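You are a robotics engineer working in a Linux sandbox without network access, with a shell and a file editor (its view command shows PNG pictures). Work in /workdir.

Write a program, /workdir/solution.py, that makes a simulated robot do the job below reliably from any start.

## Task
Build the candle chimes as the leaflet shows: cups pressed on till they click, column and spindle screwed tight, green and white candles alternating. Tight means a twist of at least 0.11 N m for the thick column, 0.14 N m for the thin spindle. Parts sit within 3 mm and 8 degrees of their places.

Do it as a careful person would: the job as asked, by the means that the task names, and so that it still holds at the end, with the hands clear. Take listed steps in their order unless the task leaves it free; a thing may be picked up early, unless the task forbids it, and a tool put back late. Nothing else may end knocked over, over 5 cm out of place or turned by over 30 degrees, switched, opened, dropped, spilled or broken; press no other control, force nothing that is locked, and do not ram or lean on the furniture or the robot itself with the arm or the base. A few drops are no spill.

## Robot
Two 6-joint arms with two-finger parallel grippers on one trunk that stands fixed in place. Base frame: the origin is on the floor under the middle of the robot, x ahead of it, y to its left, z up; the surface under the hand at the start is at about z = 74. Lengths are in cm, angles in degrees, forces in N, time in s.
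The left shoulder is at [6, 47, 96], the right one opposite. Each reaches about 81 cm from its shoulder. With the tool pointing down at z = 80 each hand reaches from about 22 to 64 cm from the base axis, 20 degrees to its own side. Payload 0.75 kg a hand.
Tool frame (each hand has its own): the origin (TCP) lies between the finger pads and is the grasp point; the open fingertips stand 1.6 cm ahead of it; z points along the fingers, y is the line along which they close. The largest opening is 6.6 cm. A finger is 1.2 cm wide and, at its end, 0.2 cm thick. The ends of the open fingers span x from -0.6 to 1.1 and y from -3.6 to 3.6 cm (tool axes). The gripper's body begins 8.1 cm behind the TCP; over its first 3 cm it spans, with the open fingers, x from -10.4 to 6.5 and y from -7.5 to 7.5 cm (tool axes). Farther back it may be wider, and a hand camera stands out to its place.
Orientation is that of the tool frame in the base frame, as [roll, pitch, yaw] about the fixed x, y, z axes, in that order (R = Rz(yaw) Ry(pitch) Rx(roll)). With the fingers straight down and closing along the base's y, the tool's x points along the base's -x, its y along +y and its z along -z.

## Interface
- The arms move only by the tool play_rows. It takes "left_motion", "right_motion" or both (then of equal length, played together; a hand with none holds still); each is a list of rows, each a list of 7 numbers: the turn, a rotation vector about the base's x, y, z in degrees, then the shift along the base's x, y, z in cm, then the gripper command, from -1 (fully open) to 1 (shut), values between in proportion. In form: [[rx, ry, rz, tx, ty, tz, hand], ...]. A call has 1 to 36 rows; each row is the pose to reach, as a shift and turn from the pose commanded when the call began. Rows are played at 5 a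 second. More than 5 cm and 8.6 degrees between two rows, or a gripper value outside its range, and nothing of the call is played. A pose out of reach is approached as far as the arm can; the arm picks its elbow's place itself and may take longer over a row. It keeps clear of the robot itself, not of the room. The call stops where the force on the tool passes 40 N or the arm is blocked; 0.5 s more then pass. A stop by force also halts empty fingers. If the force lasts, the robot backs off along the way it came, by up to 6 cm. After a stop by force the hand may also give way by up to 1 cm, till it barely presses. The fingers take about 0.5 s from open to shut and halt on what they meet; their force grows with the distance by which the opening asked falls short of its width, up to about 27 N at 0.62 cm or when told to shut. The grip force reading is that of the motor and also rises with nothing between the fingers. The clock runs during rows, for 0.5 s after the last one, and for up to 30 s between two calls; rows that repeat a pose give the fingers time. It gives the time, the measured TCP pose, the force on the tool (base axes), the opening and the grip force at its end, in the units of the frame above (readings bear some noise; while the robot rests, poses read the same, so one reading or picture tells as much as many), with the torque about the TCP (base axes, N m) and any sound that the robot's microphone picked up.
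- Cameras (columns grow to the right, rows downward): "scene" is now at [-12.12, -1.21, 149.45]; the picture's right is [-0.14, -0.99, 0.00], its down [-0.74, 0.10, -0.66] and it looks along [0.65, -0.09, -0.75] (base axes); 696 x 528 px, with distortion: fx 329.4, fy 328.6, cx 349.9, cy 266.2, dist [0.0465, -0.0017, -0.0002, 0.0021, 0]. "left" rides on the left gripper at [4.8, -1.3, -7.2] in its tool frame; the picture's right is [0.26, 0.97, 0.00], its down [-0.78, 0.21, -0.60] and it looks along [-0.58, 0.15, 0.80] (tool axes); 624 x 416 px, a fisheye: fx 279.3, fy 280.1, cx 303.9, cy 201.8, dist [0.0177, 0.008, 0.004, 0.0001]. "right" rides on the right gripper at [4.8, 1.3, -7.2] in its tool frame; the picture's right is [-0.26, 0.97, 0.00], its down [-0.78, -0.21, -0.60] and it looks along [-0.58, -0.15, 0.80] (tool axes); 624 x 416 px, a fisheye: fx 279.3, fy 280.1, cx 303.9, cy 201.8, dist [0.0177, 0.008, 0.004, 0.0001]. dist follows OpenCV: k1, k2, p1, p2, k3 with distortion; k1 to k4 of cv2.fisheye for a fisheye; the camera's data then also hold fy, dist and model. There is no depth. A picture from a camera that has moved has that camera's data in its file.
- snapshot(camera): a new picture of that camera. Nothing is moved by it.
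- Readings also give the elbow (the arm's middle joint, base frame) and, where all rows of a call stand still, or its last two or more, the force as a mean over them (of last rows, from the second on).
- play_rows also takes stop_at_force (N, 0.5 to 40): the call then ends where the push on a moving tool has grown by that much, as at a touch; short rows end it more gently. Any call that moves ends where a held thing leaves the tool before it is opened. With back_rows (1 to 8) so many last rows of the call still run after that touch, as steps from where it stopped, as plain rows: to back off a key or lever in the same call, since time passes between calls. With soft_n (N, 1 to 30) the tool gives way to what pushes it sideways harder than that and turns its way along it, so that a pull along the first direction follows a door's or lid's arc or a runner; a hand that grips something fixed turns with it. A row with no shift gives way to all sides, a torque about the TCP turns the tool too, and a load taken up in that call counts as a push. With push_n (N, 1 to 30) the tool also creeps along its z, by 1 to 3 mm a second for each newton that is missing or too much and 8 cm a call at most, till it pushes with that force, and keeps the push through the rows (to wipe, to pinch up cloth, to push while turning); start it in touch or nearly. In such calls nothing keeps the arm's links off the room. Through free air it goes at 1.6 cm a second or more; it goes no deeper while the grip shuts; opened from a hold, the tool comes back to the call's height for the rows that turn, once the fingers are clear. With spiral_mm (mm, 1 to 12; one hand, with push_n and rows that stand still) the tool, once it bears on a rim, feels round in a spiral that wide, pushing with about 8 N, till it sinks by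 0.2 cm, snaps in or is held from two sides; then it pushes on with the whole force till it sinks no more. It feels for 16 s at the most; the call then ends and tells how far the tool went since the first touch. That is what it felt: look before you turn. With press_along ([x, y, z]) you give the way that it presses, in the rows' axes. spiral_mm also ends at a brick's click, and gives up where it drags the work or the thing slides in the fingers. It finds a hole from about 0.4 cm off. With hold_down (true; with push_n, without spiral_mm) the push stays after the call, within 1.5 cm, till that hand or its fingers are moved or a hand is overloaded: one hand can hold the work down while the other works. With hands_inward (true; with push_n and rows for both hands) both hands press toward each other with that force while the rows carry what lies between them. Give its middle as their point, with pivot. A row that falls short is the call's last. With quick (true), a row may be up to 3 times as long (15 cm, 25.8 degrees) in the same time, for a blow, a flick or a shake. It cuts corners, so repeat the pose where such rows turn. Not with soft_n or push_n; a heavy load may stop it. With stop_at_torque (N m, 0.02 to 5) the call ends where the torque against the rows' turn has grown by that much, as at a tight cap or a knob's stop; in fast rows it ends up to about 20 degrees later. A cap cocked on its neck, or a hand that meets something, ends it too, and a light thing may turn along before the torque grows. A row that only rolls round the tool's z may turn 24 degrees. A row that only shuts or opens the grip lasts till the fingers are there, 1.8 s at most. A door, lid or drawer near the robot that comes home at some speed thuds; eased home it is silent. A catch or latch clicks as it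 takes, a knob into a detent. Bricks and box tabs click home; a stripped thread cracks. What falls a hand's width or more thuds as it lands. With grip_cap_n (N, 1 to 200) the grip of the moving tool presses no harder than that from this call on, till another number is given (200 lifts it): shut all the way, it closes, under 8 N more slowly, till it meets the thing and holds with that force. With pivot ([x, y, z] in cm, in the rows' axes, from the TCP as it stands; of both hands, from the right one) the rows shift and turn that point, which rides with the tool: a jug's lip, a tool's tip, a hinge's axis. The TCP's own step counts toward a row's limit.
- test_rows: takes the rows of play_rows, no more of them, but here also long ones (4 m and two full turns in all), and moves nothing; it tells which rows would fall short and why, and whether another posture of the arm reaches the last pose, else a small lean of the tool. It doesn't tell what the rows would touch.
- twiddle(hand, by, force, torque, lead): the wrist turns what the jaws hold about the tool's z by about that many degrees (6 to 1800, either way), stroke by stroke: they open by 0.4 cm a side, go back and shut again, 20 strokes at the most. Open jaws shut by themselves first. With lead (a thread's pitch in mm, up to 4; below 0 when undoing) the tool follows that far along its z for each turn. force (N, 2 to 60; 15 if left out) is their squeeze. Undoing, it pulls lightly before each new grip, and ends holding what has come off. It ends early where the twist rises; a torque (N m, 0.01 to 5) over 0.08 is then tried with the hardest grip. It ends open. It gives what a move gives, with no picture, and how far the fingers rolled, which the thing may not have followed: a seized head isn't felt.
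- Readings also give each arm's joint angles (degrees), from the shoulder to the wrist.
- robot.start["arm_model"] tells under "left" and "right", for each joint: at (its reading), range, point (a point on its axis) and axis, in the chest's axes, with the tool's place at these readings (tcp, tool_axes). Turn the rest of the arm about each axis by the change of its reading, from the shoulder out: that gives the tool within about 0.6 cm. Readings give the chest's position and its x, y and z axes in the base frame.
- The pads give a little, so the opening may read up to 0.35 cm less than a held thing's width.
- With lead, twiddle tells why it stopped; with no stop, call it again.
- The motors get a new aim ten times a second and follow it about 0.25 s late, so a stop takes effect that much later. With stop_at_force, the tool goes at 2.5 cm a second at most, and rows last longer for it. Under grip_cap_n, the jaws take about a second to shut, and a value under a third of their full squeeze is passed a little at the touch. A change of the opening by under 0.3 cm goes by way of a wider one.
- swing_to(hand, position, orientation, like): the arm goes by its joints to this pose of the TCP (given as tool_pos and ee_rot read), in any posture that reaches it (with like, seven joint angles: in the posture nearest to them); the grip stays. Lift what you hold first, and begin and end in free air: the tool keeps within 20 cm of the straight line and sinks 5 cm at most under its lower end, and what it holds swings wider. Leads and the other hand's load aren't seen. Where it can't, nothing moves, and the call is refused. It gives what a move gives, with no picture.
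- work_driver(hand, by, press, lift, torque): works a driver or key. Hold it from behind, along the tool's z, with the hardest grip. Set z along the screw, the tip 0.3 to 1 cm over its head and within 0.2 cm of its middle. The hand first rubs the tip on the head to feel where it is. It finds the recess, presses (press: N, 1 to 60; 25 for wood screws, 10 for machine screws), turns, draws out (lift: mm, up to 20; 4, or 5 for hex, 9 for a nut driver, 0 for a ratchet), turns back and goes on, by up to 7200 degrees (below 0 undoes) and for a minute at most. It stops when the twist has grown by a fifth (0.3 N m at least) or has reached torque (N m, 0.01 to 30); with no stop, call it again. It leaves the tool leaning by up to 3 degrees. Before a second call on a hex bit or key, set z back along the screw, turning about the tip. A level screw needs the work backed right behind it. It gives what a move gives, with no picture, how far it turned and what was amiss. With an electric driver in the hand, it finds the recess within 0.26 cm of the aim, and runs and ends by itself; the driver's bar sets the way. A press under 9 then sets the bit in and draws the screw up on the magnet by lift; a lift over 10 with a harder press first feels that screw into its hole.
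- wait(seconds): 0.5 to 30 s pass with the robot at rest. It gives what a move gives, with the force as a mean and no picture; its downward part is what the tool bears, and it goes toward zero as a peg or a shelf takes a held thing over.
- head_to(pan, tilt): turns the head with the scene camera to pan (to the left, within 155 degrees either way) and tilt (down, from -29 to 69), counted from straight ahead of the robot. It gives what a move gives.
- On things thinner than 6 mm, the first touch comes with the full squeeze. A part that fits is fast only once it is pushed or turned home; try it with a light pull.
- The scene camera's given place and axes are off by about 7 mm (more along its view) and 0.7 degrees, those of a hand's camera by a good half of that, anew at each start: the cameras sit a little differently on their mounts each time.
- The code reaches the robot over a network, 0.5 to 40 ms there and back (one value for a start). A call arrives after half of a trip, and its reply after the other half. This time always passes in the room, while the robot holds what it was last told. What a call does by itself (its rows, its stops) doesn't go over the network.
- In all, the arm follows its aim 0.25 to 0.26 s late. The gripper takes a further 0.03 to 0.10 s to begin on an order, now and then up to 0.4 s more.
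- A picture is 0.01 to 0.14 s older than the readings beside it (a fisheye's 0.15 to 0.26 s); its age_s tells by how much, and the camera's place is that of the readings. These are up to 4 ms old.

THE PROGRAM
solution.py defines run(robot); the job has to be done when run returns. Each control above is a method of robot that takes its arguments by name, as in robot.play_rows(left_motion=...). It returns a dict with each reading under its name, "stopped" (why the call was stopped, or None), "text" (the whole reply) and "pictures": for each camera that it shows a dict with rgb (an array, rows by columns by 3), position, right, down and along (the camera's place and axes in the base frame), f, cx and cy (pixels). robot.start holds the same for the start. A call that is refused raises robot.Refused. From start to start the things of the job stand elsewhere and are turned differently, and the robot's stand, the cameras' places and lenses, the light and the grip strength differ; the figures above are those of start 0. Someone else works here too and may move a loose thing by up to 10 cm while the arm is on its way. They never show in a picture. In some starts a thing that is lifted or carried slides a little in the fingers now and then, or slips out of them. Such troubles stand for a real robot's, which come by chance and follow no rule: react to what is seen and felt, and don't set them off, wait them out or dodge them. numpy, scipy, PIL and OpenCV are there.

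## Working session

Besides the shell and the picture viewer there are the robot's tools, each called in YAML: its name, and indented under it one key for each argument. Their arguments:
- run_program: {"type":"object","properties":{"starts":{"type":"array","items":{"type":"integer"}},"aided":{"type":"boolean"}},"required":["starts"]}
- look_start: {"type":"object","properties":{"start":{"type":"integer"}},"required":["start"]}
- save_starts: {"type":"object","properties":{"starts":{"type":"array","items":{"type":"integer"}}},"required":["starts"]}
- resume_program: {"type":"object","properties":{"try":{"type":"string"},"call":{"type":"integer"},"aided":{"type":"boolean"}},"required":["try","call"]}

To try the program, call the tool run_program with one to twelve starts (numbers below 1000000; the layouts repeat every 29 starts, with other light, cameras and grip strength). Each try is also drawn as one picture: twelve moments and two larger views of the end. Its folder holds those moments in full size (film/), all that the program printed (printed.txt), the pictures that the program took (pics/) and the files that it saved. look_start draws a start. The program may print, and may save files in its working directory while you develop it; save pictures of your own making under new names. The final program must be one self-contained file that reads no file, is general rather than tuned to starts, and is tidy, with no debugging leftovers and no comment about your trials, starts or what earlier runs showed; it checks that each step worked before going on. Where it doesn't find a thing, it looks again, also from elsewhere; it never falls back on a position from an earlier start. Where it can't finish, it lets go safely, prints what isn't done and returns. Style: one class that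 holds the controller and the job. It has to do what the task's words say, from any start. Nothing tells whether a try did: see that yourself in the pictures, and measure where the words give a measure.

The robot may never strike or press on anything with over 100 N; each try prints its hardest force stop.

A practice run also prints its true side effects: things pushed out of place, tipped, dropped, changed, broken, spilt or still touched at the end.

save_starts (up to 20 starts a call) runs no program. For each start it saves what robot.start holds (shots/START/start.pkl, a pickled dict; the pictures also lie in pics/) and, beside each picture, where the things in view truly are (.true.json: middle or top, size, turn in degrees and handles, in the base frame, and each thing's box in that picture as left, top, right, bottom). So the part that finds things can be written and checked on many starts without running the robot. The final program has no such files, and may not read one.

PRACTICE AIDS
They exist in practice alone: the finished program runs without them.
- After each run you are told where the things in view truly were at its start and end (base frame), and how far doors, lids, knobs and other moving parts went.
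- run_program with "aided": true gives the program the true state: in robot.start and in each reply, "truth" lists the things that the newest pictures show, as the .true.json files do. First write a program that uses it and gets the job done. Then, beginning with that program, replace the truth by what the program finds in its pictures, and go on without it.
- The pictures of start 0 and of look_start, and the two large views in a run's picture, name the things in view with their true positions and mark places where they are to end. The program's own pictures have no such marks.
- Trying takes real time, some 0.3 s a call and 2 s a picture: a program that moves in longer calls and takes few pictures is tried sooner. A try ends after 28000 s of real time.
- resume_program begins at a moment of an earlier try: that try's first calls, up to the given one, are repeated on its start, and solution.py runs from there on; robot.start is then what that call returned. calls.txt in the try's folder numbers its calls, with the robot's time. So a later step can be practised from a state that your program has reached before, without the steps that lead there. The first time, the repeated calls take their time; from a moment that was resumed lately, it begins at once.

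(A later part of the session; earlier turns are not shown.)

```bash
cd /workdir; cat solution.py; cat dev/build.sh; sh dev/build.sh; wc -l src/*.py dev/main.py; ls dev; nproc
```

```text
import os,sys
os.environ['OMP_NUM_THREADS']='1'; os.environ['OPENBLAS_NUM_THREADS']='1'
sys.path.insert(0,'/workdir/dev')
from run import go
def run(robot): go(robot)
cd /workdir; cat src/*.py > dev/main.py
   642 src/a_head.py
   261 src/b_filter.py
   178 src/c_motion.py
   173 src/d_plan.py
   254 src/e_find.py
   549 src/f_job.py
  2057 dev/main.py
  4114 total
D.pkl
W.pkl
__pycache__
at.py
ba.py
bar.py
bellfit.py
bellset.py
build.sh
cache
cam.py
cl.py
drop.py
ed.py
exp.py
fp.py
fs.py
harness.py
jd.py
lay.py
lg.sh
lib.py
main.py
mock.py
mon.sh
mont.py
off.py
par.json
plot.py
rp.py
rt.py
run.py
sc.py
sel.py
sh.py
shapes.py
slides.py
src_032
src_037
src_old
ss.py
sym.py
symf.sh
t1.py
t10.py
t11.py
t12.py
t13.py
t14.py
t15.py
t16.py
t17.py
t2.py
t3.py
t4.py
t5.py
t6.py
t7.py
t8.py
t9.py
tb.py
track.py
zb.py
2
```

```bash
cd /workdir; export OMP_NUM_THREADS=1; (timeout 400 python3 dev/mock.py 3 > /tmp/mock3.txt 2>&1 &) ; timeout 400 python3 dev/mock.py 22 > /tmp/mock22.txt 2>&1; sleep 5; tail -15 /tmp/mock3.txt | cut -c1-200; echo ------; tail -15 /tmp/mock22.txt | cut -c1-200
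```

```text
The chimes are built.
3 52s sim 798 calls 544 {'park': 89, 'cross': 272, 'line': 110, 'settle': 72, 'grip': 62, 'rise': 76, 'x': 25, 'roll': 87} cupR0 cupL0 barL10 fooR10 cupR0 cupL10 cupL0 cupR30 cupL0 colL0 barL0 spiR0 b
------
The chimes are built.
22 68s sim 746 calls 515 {'park': 66, 'cross': 262, 'line': 101, 'settle': 74, 'grip': 58, 'rise': 70, 'x': 24, 'roll': 87} cupR0 fooR10 cupR0 cupL10 cupL0 cupL-15 colL0 barR-23 barL20 spiR0 belR10 be
```

```bash
cd /workdir; cat src/f_job.py
```

```text
    # ---- Handling parts ----

    @staticmethod
    def new_seat(kind, parent, shift, turns=None, material=None):
        """A place for a part on another or on the table, with a penalty for each turn about it."""
        seat = SimpleNamespace(kind=kind, parent=parent, local=pose(shift), material=material,
                               turns=turns or dict.fromkeys(ALL_ROUND, 0), entry=0, tilt=55)
        if parent:
            seat.entry, seat.tilt = PARTS[kind].entry, PARTS[kind].tilt
        seat.threaded = bool(parent and PARTS[kind].torque)
        return seat

    def occupant(self, seat):
        return next((thing for thing in self.kit if thing.seat is seat), None)

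    def offset(self, thing, seat):
        """A thing's pose in the axes of a seat."""
        return inverse(self.where(seat)) @ self.where(thing)

    def headroom(self, thing, tool):
        """How far a tool has to rise for its fingertips to be above a thing."""
        return self.cloud(thing)[:, 2].max() + 0.2 - fingertips(tool, 3)[:, 2].min()

    @staticmethod
    def is_fast(thing):
        return bool(thing.seat) and thing.kind in ("cup", "column", "bar", "spindle")

    def unsettle(self, thing, amount):
        """A thing may have moved by about so many cm, in the ways that are open to it."""
        yaw = 10 * (thing.period > 0)
        if thing.parent in self.arms:
            ways = [10, 20, yaw, 0.8, 0.5, 0.8]
        elif self.is_fast(thing):
            ways = [0, 0, yaw, 0, 0, 0]
        elif thing.seat:
            ways = [5, 5, 3 * yaw, 0.2, 0.2, 0.3]
        elif lean(self.where(thing)) > 4 or thing.parent:
            ways = [6, 6, 10, 1, 1, 0.3]
        else:
            ways = [0, 0, yaw, 1, 1, 0]
        self.loosen(thing, np.multiply(ways, amount))

    def jolt(self, amount):
        """The foot may have slid by about so many cm, and what can turn on it may have turned."""
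        self.loosen(self.foot, [0, 0, 18 * amount, amount, amount, 0])
        for thing in self.kit:
            if thing.seat and thing.period and not (thing.kind == "bar" and self.riders(thing)):
                self.loosen(thing, [0.5, 0.5, 4, 0, 0, 0])
                thing.turned = True

    def confirm(self, arm, *things):
        """Looks, and makes sure that these things are where they should be, or close by."""
        view = self.observe(arm)
        for thing in things:
            for item in reversed(list(self.lineage(thing))):
                if thing in view.seen or item in view.seen:
                    continue
                fit, hinted = self.look_around(view, item), item.parent is arm or item.seat
                item.sure = (not fit or fit.good or fit.edges.share < 0.25 or self.is_fast(item)
                             or bool(hinted) and fit.score > 0.27)
                if not item.sure:
                    if not hinted:
                        self.lose(item)
                    raise RuntimeError(f"{item.name} is not where it was")

    def look_around(self, view, thing):
        """Fits a thing that may have moved; its pose is changed only on clear evidence."""
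        before = self.covariance.copy(), thing.local
        self.unsettle(thing, 0.7)
        if thing.parent in self.arms or thing.period:
            self.examine(view, thing)
        solid, others = self.with_riders(view, thing)
        fit = self.match(view, thing, solid, self.where(thing), others)
        if fit and fit.good and (fit.edges.share > 0.3 or fit.score > 0.52):
            return self.learn(view, fit)
        self.covariance, thing.local = before
        return fit

    def take(self, arm, thing, grasp):
        """Shuts the fingers on a thing."""
        def goal(lift):
            return raised(self.where(thing) @ grasp.pose, lift)

        def look(amount):
            self.unsettle(thing, amount)
            thing.turned = thing.turned or self.is_lying(thing)
            self.confirm(arm, thing)
            if np.linalg.norm(twist_between(planned, goal(0)) / [8, 8, 8, 1, 1, 1]) > 1.4:
                raise RuntimeError(f"{thing.name} has shifted")

        planned = goal(0)
        headroom = self.headroom(thing, planned)
        arm.opening = grasp.width + 1.6
        self.travel(arm, goal(headroom + 2.5))
        look(0.15)
        if np.linalg.norm(twist_between(self.where(arm), goal(0))[3:5]) > 0.3:
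            self.settle(arm, goal(headroom + 1), 0.3)
        self.line(arm, goal(0.8), 1.5, rest=1)
        look(0.03)
        low = fingertips(planned, grasp.width)[:, 2].min() < TABLE + 0.4
        arm.opening = grasp.width + (1.1 if low else 1.6)
        self.settle(arm, goal(0), 0.1 if thing.torque else 0.13, pace=0.4, upright=0.9 if low else 0.5)
        if low and self.reading[arm.name + "_force"][2] > 11:
            self.rise(arm, 0.1)
        self.shut(arm, thing, grasp)
        self.attach(thing, arm, self.where(thing), np.zeros(6))
        self.unsettle(thing, 0.15)

    def shut(self, arm, thing, grasp):
        if abs(self.grip(arm, 0) - grasp.width) > min(0.5, 0.6 * grasp.width):
            self.grip(arm, grasp.width + 1.6)
            self.unsettle(thing, 0.7)
            thing.sure = False
            raise RuntimeError(f"the fingers have missed {thing.name}")

    def pick(self, arm, thing, grasp):
        """Takes a thing, draws it out of its holder and measures how it sits in the fingers."""
        depth = thing.parent.shape.bounds[1, 2] if thing.parent else max(1, thing.entry - 0.7)
        self.take(arm, thing, grasp)
        self.rise(arm, depth + 1.5, 0.8)
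        self.confirm(arm, thing)

    def let_go(self, arm, thing, parent, place):
        """Takes most of the push off a thing and opens the fingers as far as there is room."""
        width, tool = self.opening(arm), self.where(arm)
        points = off_axis(place, self.obstacles(thing))
        points = points[points[:, 2] > fingertips(tool, width)[:, 2].min() + 0.1]
        self.attach(thing, parent, place, np.zeros(6))
        if thing.tight:
            # The grip is eased first, so that the wrist cannot undo the thread as it unwinds.
            arm.opening = width + 0.45
            self.play(arm, [arm.aim])
        self.play(arm, [0.4 * arm.aim + 0.6 * self.holding_aim(arm)])
        self.grip(arm, width + (1.6 if self.clearance(arm, tool, width + 1.6, points) > 0.6 else 0.9))

    def misfit(self, arm, thing, seat, amount):
        """Looks how far a held thing is beside and above a seat; both may have moved a little."""
        self.unsettle(thing, amount)
        for item in self.lineage(seat.parent):
            self.unsettle(item, amount / 3)
        self.confirm(arm, thing, seat.parent)
        x, y, z = self.offset(thing, seat)[:3, 3]
        return np.hypot(x, y), z

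    def lower(self, arm, thing, seat):
        """Brings a held thing down onto a seat; False if this grip does not allow that."""
        def goal(lift):
            return self.where(seat) @ pose(trial + EZ * lift, EZ * turn) @ inverse(thing.local)

        def look(amount):
            self.misfit(arm, thing, seat, amount)
            if np.linalg.norm(twist_between(planned, goal(0)) / [7, 7, 20, 3, 3, 3]) > 1:
                raise RuntimeError(f"{thing.name} or its seat has shifted")

        grasp = SimpleNamespace(pose=inverse(thing.local), width=self.opening(arm))
        effort, turn = self.best_turn(arm, grasp, seat, self.obstacles(thing), {})
        if effort == np.inf or lean(thing.local) < 175 - seat.tilt or not self.is_firm(thing, grasp, seat):
            return False
        # After two misses it is tried a little beside the seat's middle, each time on another side.
        trial = spin(EZ, 137 * thing.misses)[:3, 0] * 0.14 * (thing.misses > 1)
        if seat.threaded:
            turn += arm.side * self.joints_for(arm, goal(0))[5] + 155
        planned = goal(0)
        self.travel(arm, goal(seat.entry + 2))
        look(0.15)
        if seat.parent is None:
            self.line(arm, goal(-0.15), 0.4, free=False)
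            return True
        self.settle(arm, goal(seat.entry + 0.7), 0.2, 3)
        look(0.03)
        self.settle(arm, goal(seat.entry + 0.5), 0.1, 4)
        if self.press(arm, thing, seat, goal):
            return True
        thing.misses += 1
        self.rise(arm, seat.entry + 1 - self.offset(thing, seat)[2, 3], 0.6)
        self.jolt(0.1)
        self.misfit(arm, thing, seat, 0.15)
        if thing.misses % 3 == 2:
            self.jolt(0.5)
            self.visit(self.middle(seat.parent))
        raise RuntimeError(f"{thing.name} has not gone onto its seat")

    def press(self, arm, thing, seat, goal):
        """Pushes a held thing home in stages, each only if it has entered; tells if it got there."""
        clicks = self.clicks
        stages = [seat.entry - depth for depth in (0.9, 1.8) if seat.entry > 1.3 * depth]
        stages += [-thing.push - more for more in (0, 0.5, 0.9)]
        for count, stage in enumerate(stages):
            self.line(arm, goal(stage), 0.5 if seat.entry - stage > 4 else 0.3, free=False)
            if thing.kind == "cup" and self.clicks > clicks:
                return True
            aside, above = self.misfit(arm, thing, seat, 0.08)
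            if seat.threaded:
                return aside < 0.17 and above < seat.entry + 0.1
            # The wheel gives way under a striker that stands on its rim.
            entered = 0.3 if thing.kind != "striker" else 1.1 if count else 0.4
            if aside > 0.4 or above > seat.entry - entered or lean(self.offset(thing, seat)) > 8:
                return False
            if thing.kind != "cup" and above < (0.45 if stage == stages[-1] else 0.25) and stage <= 0:
                return True
        return False

    def screw(self, arm, thing, seat):
        """Runs a part down its thread, stroke by stroke, and then twists it tight."""
        grasp, snug = next(self.grasps(thing, (0,))), False
        height = self.offset(thing, seat)[2, 3]
        for _ in range(16):
            self.attach(thing, seat.parent, raised(self.where(seat), height), np.zeros(6))
            thing.seat = seat
            if snug:
                twist = self.tighten(arm)
                thing.tight, snug = twist > thing.torque, twist > 0.05
                if thing.tight:
                    return
            else:
                snug = not all(self.roll(arm, angle, stop_at_torque=0.09) and self.twist(arm) < 0.08
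                               for angle in (0, 163) if angle > arm.side * arm.aim[5])
            self.let_go(arm, thing, seat.parent, raised(self.where(thing), -min(0.09, height)))
            arm.opening = 4.6
            self.roll(arm, -163)
            self.loosen(thing, [0.5, 0.5, 0, 0.02, 0.02, 0.06])
            self.jolt(0.3)
            self.confirm(arm, self.foot, thing)
            height, yaw = self.offset(thing, seat)[2, 3], heading(-self.where(arm)[:2, 0])
            point = self.where(thing)[:3, 3] + EZ * grasp.pose[2, 3]
            self.settle(arm, downward(point, yaw) @ pose(-EX * (0.27 if snug else 0.13)), 0.1, 4)
            self.shut(arm, thing, grasp)
        raise LookupError(f"{thing.name} does not come tight")

    def twist(self, arm):
        """The clockwise torque that the hand puts on a thing, with the wrist's friction taken off."""
        return -self.read_pose(arm)[:3, 2] @ self.reading[arm.name + "_ft_torque"] - WRIST_FRICTION

    def tighten(self, arm):
        """Twists on in small steps and gives the greatest twist felt.

        A stop on torque would not do here: the wrist springs back from it and undoes the thread.
        """
        greatest = 0
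        for _ in range(12):
            self.roll(arm, arm.side * arm.aim[5] + 7)
            greatest = max(greatest, self.twist(arm))
            if greatest > TIGHT or self.opening(arm) < 1.85:
                break
        return greatest

    def leave(self, arm, thing, seat):
        """Lets go of a thing on its seat, draws back and looks at it."""
        local, clicks = self.offset(thing, seat), self.clicks
        shift = local[:3, 3] * (0 if seat.parent else [1, 1, 0])
        place = self.where(seat) @ pose(shift, EZ * heading(local[:2, 0]) * (thing.period > 0))
        self.let_go(arm, thing, seat.parent, place)
        if seat.parent:
            thing.seat = seat
            self.loosen(thing, np.multiply([1.5, 1.5, 0, 0.06, 0.06, 0.15], 1 - 0.6 * self.is_fast(thing)))
            self.jolt(0.25 if thing.torque else 0.05)
        else:
            self.tie(thing, self.dependence(arm, place[:3, 3]) * np.c_[[0, 0, thing.period > 0, 1, 1, 0]])
            self.unsettle(thing, 0.2)
        self.rise(arm, self.headroom(thing, self.where(arm)) + 1.5, 1.2)
        if thing.kind == "cup" and self.clicks < clicks:
            self.unseat(thing)
        self.confirm(arm, thing)

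    def unseat(self, thing):
        self.attach(thing, None, self.where(thing), [2, 2, 2, 0.1, 0.1, 0.1])
        thing.seat = None

    def sits_well(self, thing):
        local, middle = self.offset(thing, thing.seat), EZ * thing.shape.middle[2]
        return np.linalg.norm(carry(local, middle) - middle) < 0.3 and lean(local) < 8

    def put_down(self, arm, *seats):
        """Leaves what a hand holds on a free part of the table, standing if that can be done."""
        thing = self.load(arm)
        seats = [*seats, *(seat for _, seat in self.table_seats(thing, [arm], arm))]
        for seat in seats:
            if thing.sure and thing.kind != "striker" and self.lower(arm, thing, seat):
                self.leave(arm, thing, seat)
                return
        tool = self.laying_pose(arm, thing, seats)
        self.travel(arm, raised(tool, 5))
        self.line(arm, tool, 0.5, free=False, stop_at_force=18)
        self.let_go(arm, thing, None, self.where(thing))
        self.lose(thing)
        self.rise(arm, thing.shape.radius + 4)

    def shift(self, thing, picks, next_arm):
        """Moves a thing to a free part of the table, upright if it can; tells if there was a way."""
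        arms = [arm for arm in self.arms if any(way[1] is arm and way[0] < picks[0][0] + 1 for way in picks)]
        ways = [(*self.best_way(thing, picks, seat), penalty, [seat])
                for penalty, seat in self.table_seats(thing, arms, next_arm) if thing.kind != "striker"]
        if self.is_lying(thing):
            ways.append((*min(picks, key=lambda way: way[0] + abs(way[2].tilt) / 6), 12, []))
        effort, arm, grasp, _, seats = min(ways, key=lambda way: way[0] + way[3], default=[np.inf] * 5)
        if effort == np.inf:
            return next_arm is not picks[0][1] and self.shift(thing, picks, picks[0][1])
        self.pick(arm, thing, grasp)
        self.put_down(arm, *seats)
        return True

    # ---- The steps of the leaflet ----

    def take_stock(self, seat=None):
        """Frees the hands of all but a part for this seat, and makes sure of everything in doubt."""
        for arm in self.arms:
            thing = self.load(arm)
            if thing and not (thing.sure and seat and self.suits(thing, seat)):
                self.put_down(arm)
        self.find_all()

    @staticmethod
    def suits(thing, seat):
        return thing.kind == seat.kind and seat.material in (None, thing.material) and not thing.seat

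    def place_foot(self):
        """One move toward having the foot where both arms can work on it; True once it is there."""
        foot = self.foot
        self.take_stock()
        self.work_place = self.choose_work_place()
        way = self.work_place - self.where(foot)[:3, 3]
        if np.linalg.norm(way) > 1.5 and foot.relays < 3:
            screwing = min(self.arms, key=lambda arm: self.span(arm, self.work_place))
            for thing in self.in_the_way(self.work_place):
                picks = self.picks(thing)
                if picks and self.shift(thing, picks, screwing if thing.torque else picks[0][1]):
                    return False
            points = self.obstacles(foot, *self.riders(foot))
            places = [pose(way * share) @ self.where(foot) for share in np.linspace(0.2, 1, 5)]
            options = [(effort + sum(self.effort(arm, place @ grasp.pose, 2, 3, points) for place in places) / 3,
                        arm, grasp) for effort, arm, grasp in self.picks(foot)]
            effort, arm, grasp = min(options, key=lambda option: option[0], default=[np.inf] * 3)
            if effort < np.inf:
                self.slide(arm, grasp, way)
                return False
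        self.work_place = None
        return True

    def slide(self, arm, grasp, way):
        """Draws the foot over the table by its stud."""
        foot = self.foot
        self.take(arm, foot, grasp)
        self.line(arm, pose(way + 0.8 * unit(way) - 0.2 * EZ) @ self.where(arm), 0.8, free=False)
        foot.relays += 1
        self.let_go(arm, foot, None, resting(foot.shape, self.middle(foot), heading(self.where(foot)[:2, 0])))
        self.unsettle(foot, 0.5)
        foot.sure = False
        self.rise(arm, 7)
        self.observe(arm)

    def prepare(self, seat):
        """Chooses a part, arm and grasp for a seat; None if it first had to move something."""
        self.take_stock()
        spot = self.where(seat)[:3, 3]
        things = sorted((thing for thing in self.things if self.suits(thing, seat)),
                        key=lambda thing: (-thing.relays, np.linalg.norm(self.middle(thing) - spot)))
        for thing in things:
            picks = self.picks(thing)
            effort, arm, grasp = self.best_way(thing, picks, seat)
            if picks and effort > picks[0][0] + 3 and thing.relays < 7 and self.relay(thing, picks, seat, effort):
                thing.relays += 1
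                return None
            if effort < np.inf:
                return arm, thing, grasp
        self.make_room(things)
        return None

    def relay(self, thing, picks, seat, effort):
        """Moves a part to where it can be gripped better, if that beats the direct way's effort."""
        if thing.kind == "striker":
            return effort == np.inf and self.is_lying(thing) and self.shift(thing, picks, picks[0][1])
        any_pick = [(grasp.penalty, arm, grasp) for grasp in self.grasps(thing) for arm in self.arms]
        least, next_arm, _ = self.best_way(thing, any_pick, seat)
        detour = 3 + 5 * thing.relays + 4 * (thing.kind == "candle")
        worth_it = self.is_lying(thing) or effort > picks[0][0] + least + detour
        return worth_it and self.shift(thing, picks, next_arm)

    def make_room(self, things):
        """No hand can bring one of these parts: looks at them anew, or moves a neighbour away."""
        things[0].misses += 1
        if things[0].misses % 3 == 1:
            self.lose(things[0])
            return
        neighbours = [(np.linalg.norm(self.middle(item) - self.middle(thing)), item) for thing in things
                      for item in self.things if item.entry and not item.parent and item not in things]
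        for distance, item in sorted(neighbours, key=lambda pair: pair[0]):
            if distance < 14 and item.relays < 2 and (picks := self.picks(item)):
                item.relays += 1
                if self.shift(item, picks, picks[0][1]):
                    return
        raise LookupError(f"no hand can bring {things[0].name} to its seat")

    def fill(self, seat):
        """One move toward having a part on a seat."""
        self.take_stock(seat)
        arm = next((arm for arm in self.arms if self.load(arm)), None)
        thing = self.occupant(seat)
        if thing:
            effort, arm, grasp = self.best_way(thing, self.picks(thing), seat)
            if effort == np.inf:
                raise LookupError(f"no hand can get at {thing.name}")
            self.take(arm, thing, grasp)
        else:
            if not arm:
                if not (plan := self.prepare(seat)):
                    return
                self.pick(*plan)
                arm = plan[0]
            thing = self.load(arm)
            if not (self.suits(thing, seat) and self.lower(arm, thing, seat)):
                self.put_down(arm)
                return
        if seat.threaded:
            self.screw(arm, thing, seat)
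        self.leave(arm, thing, seat)

    def is_done(self, seat):
        thing = self.occupant(seat)
        return thing and (thing.tight or not seat.threaded)

    def fill_seats(self):
        """One move toward having a part on each seat so far; True once they all sit well."""
        for seat in self.seats:
            thing = self.occupant(seat)
            if thing and thing.sure and not (self.is_fast(thing) or self.riders(thing) or self.sits_well(thing)):
                self.unseat(thing)
            if not self.is_done(seat):
                self.fill(seat)
                return False
        certain = all(self.occupant(seat).sure for seat in self.seats)
        self.take_stock()
        return certain

    def square_bar(self, bar, spindle):
        """Pushes the clamped bar round with two open fingers till it lies between the cups.

        It is only ever pushed clockwise, which cannot undo a thread.
        """
        def surplus():
            return (heading(self.offset(bar, bar.seat)[:2, 0]) + 7) % 90 - 7

        self.take_stock()
        if surplus() < 6 or bar.relays > 5:
            return True
        bar.relays += 1
        arm = min(self.arms, key=lambda arm: self.span(arm, self.middle(bar)) + 2 * (arm.parked > 0))
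        tool = min((downward(self.where(bar)[:3, 3], heading(self.where(bar)[:2, 0]) + turn)
                    @ pose((-0.3, 0, -1.6)) for turn in (-30, 150)),
                   key=lambda tool: abs(arm.side * self.joints_for(arm, tool)[5] + 65))
        arm.opening = 5.4
        self.travel(arm, raised(tool, 11))
        self.settle(arm, raised(tool, 2), 0.25, pace=1.5)
        self.settle(arm, tool, 0.1, pace=0.5)
        self.grip(arm, arm.opening)
        slack = 24
        for _ in range(4):
            self.roll(arm, arm.side * arm.aim[5] + surplus() + slack, stop_at_torque=0.45)
            self.jolt(0.2)
            self.foot.turned = True
            self.confirm(arm, self.foot, bar)
            slack = 0
            if surplus() < 3.5:
                break
        self.roll(arm, arm.side * arm.aim[5] - 20)
        self.rise(arm, self.headroom(spindle, self.where(arm)) + 1.5)
        self.jolt(0.05)
        self.confirm(arm, self.foot, bar)
        return False

    def persist(self, step, *arguments):
        """Repeats a step until it is done, drawing back after each mishap."""
        for _ in range(16):
            try:
                if step(*arguments):
                    return
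            except (RuntimeError, self.robot.Refused) as mishap:
                print(f"Trying again: {mishap}.")
                self.draw_back()
        raise LookupError("too many mishaps")

    def draw_back(self):
        """Opens and raises a hand that is at work and carries nothing."""
        for arm in self.arms:
            if not arm.parked and not self.load(arm):
                self.grip(arm, arm.opening or self.opening(arm) + 1.6)
                self.rise(arm, 3)

    def mount(self, kind, parent, shift, turns=None, material=None):
        seat = self.new_seat(kind, parent, shift, turns, material)
        self.seats.append(seat)
        self.persist(self.fill_seats)
        return self.occupant(seat)

    def build(self):
        foot = self.foot
        crosswise = {turn: 1.5 * abs(np.cos(np.radians(turn))) ** 0.3 for turn in ALL_ROUND}
        self.persist(self.survey)
        self.persist(self.place_foot)
        pegs = [carry(spin(EZ, angle), [PEG_RADIUS, 0, 0.8]) for angle in range(45, 360, 90)]
        side = min(self.arms, key=lambda arm: arm.parked).side
        cups = [self.mount("cup", foot, peg)
                for peg in sorted(pegs, key=lambda peg: side * carry(self.where(foot), peg)[1])]
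        # Once the column stands, the foot cannot be drawn by its stud, nor can a hand reach across it.
        self.persist(self.place_foot)
        self.persist(self.prepare, self.new_seat("spindle", foot, EZ * 8.2))
        column = self.mount("column", foot, EZ * 1.4)
        # The bar is to lie between the cups, in the direction that leaves most room for the candles.
        # It is laid on a little short of that, since the spindle draws it along as it comes tight.
        toward = heading(carry(inverse(self.where(column)), self.arms[0].shoulder[:3, 3]))
        bar = self.mount("bar", column, EZ * 6.2, {
            turn + BAR_LEAD: 3 * np.sin(np.radians(turn - toward)) ** 2 for turn in range(0, 360, 90)})
        spindle = self.mount("spindle", column, EZ * 6.8)
        self.persist(self.square_bar, bar, spindle)
        for x in (-PIN_RADIUS, PIN_RADIUS):
            self.mount("bell", bar, (x, 0, 0.6))
        for cup in cups:
            angle = heading(carry(inverse(self.where(bar)), self.middle(cup)))
            self.mount("candle", cup, EZ * 1.3, material="green" if angle % 180 < 90 else "white")
        wheel = self.mount("wheel", spindle, EZ * 6.4, {
            turn + heading(bar.local[:2, 0]): penalty for turn, penalty in crosswise.items()})
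        for x in (-EYELET_RADIUS, EYELET_RADIUS):
            self.mount("striker", wheel, (x, 0, -5.3), crosswise)
        for thing in self.kit:
            thing.sure = thing.sure and (not thing.seat or self.is_fast(thing))
        self.persist(self.fill_seats)

    def clear_hands(self):
        self.draw_back()
        for arm in sorted(self.arms, key=lambda arm: arm.parked):
            if self.load(arm):
                self.put_down(arm)
            self.park(arm)
        return True

    def work(self):
        """Does the whole job; where it cannot, it leaves things safe and says what is missing."""
        for phase in (self.build, lambda: self.persist(self.clear_hands)):
            try:
                phase()
            except (LookupError, self.robot.Refused) as trouble:
                print(f"Cannot go on: {trouble}.")
        undone = [thing.name for thing in self.kit
                  if thing.entry and not (thing.seat and self.is_done(thing.seat))]
        print(f"Not done: {', '.join(undone)}." if undone else "The chimes are built.")


def run(robot):
    ChimesBuilder(robot).work()
```

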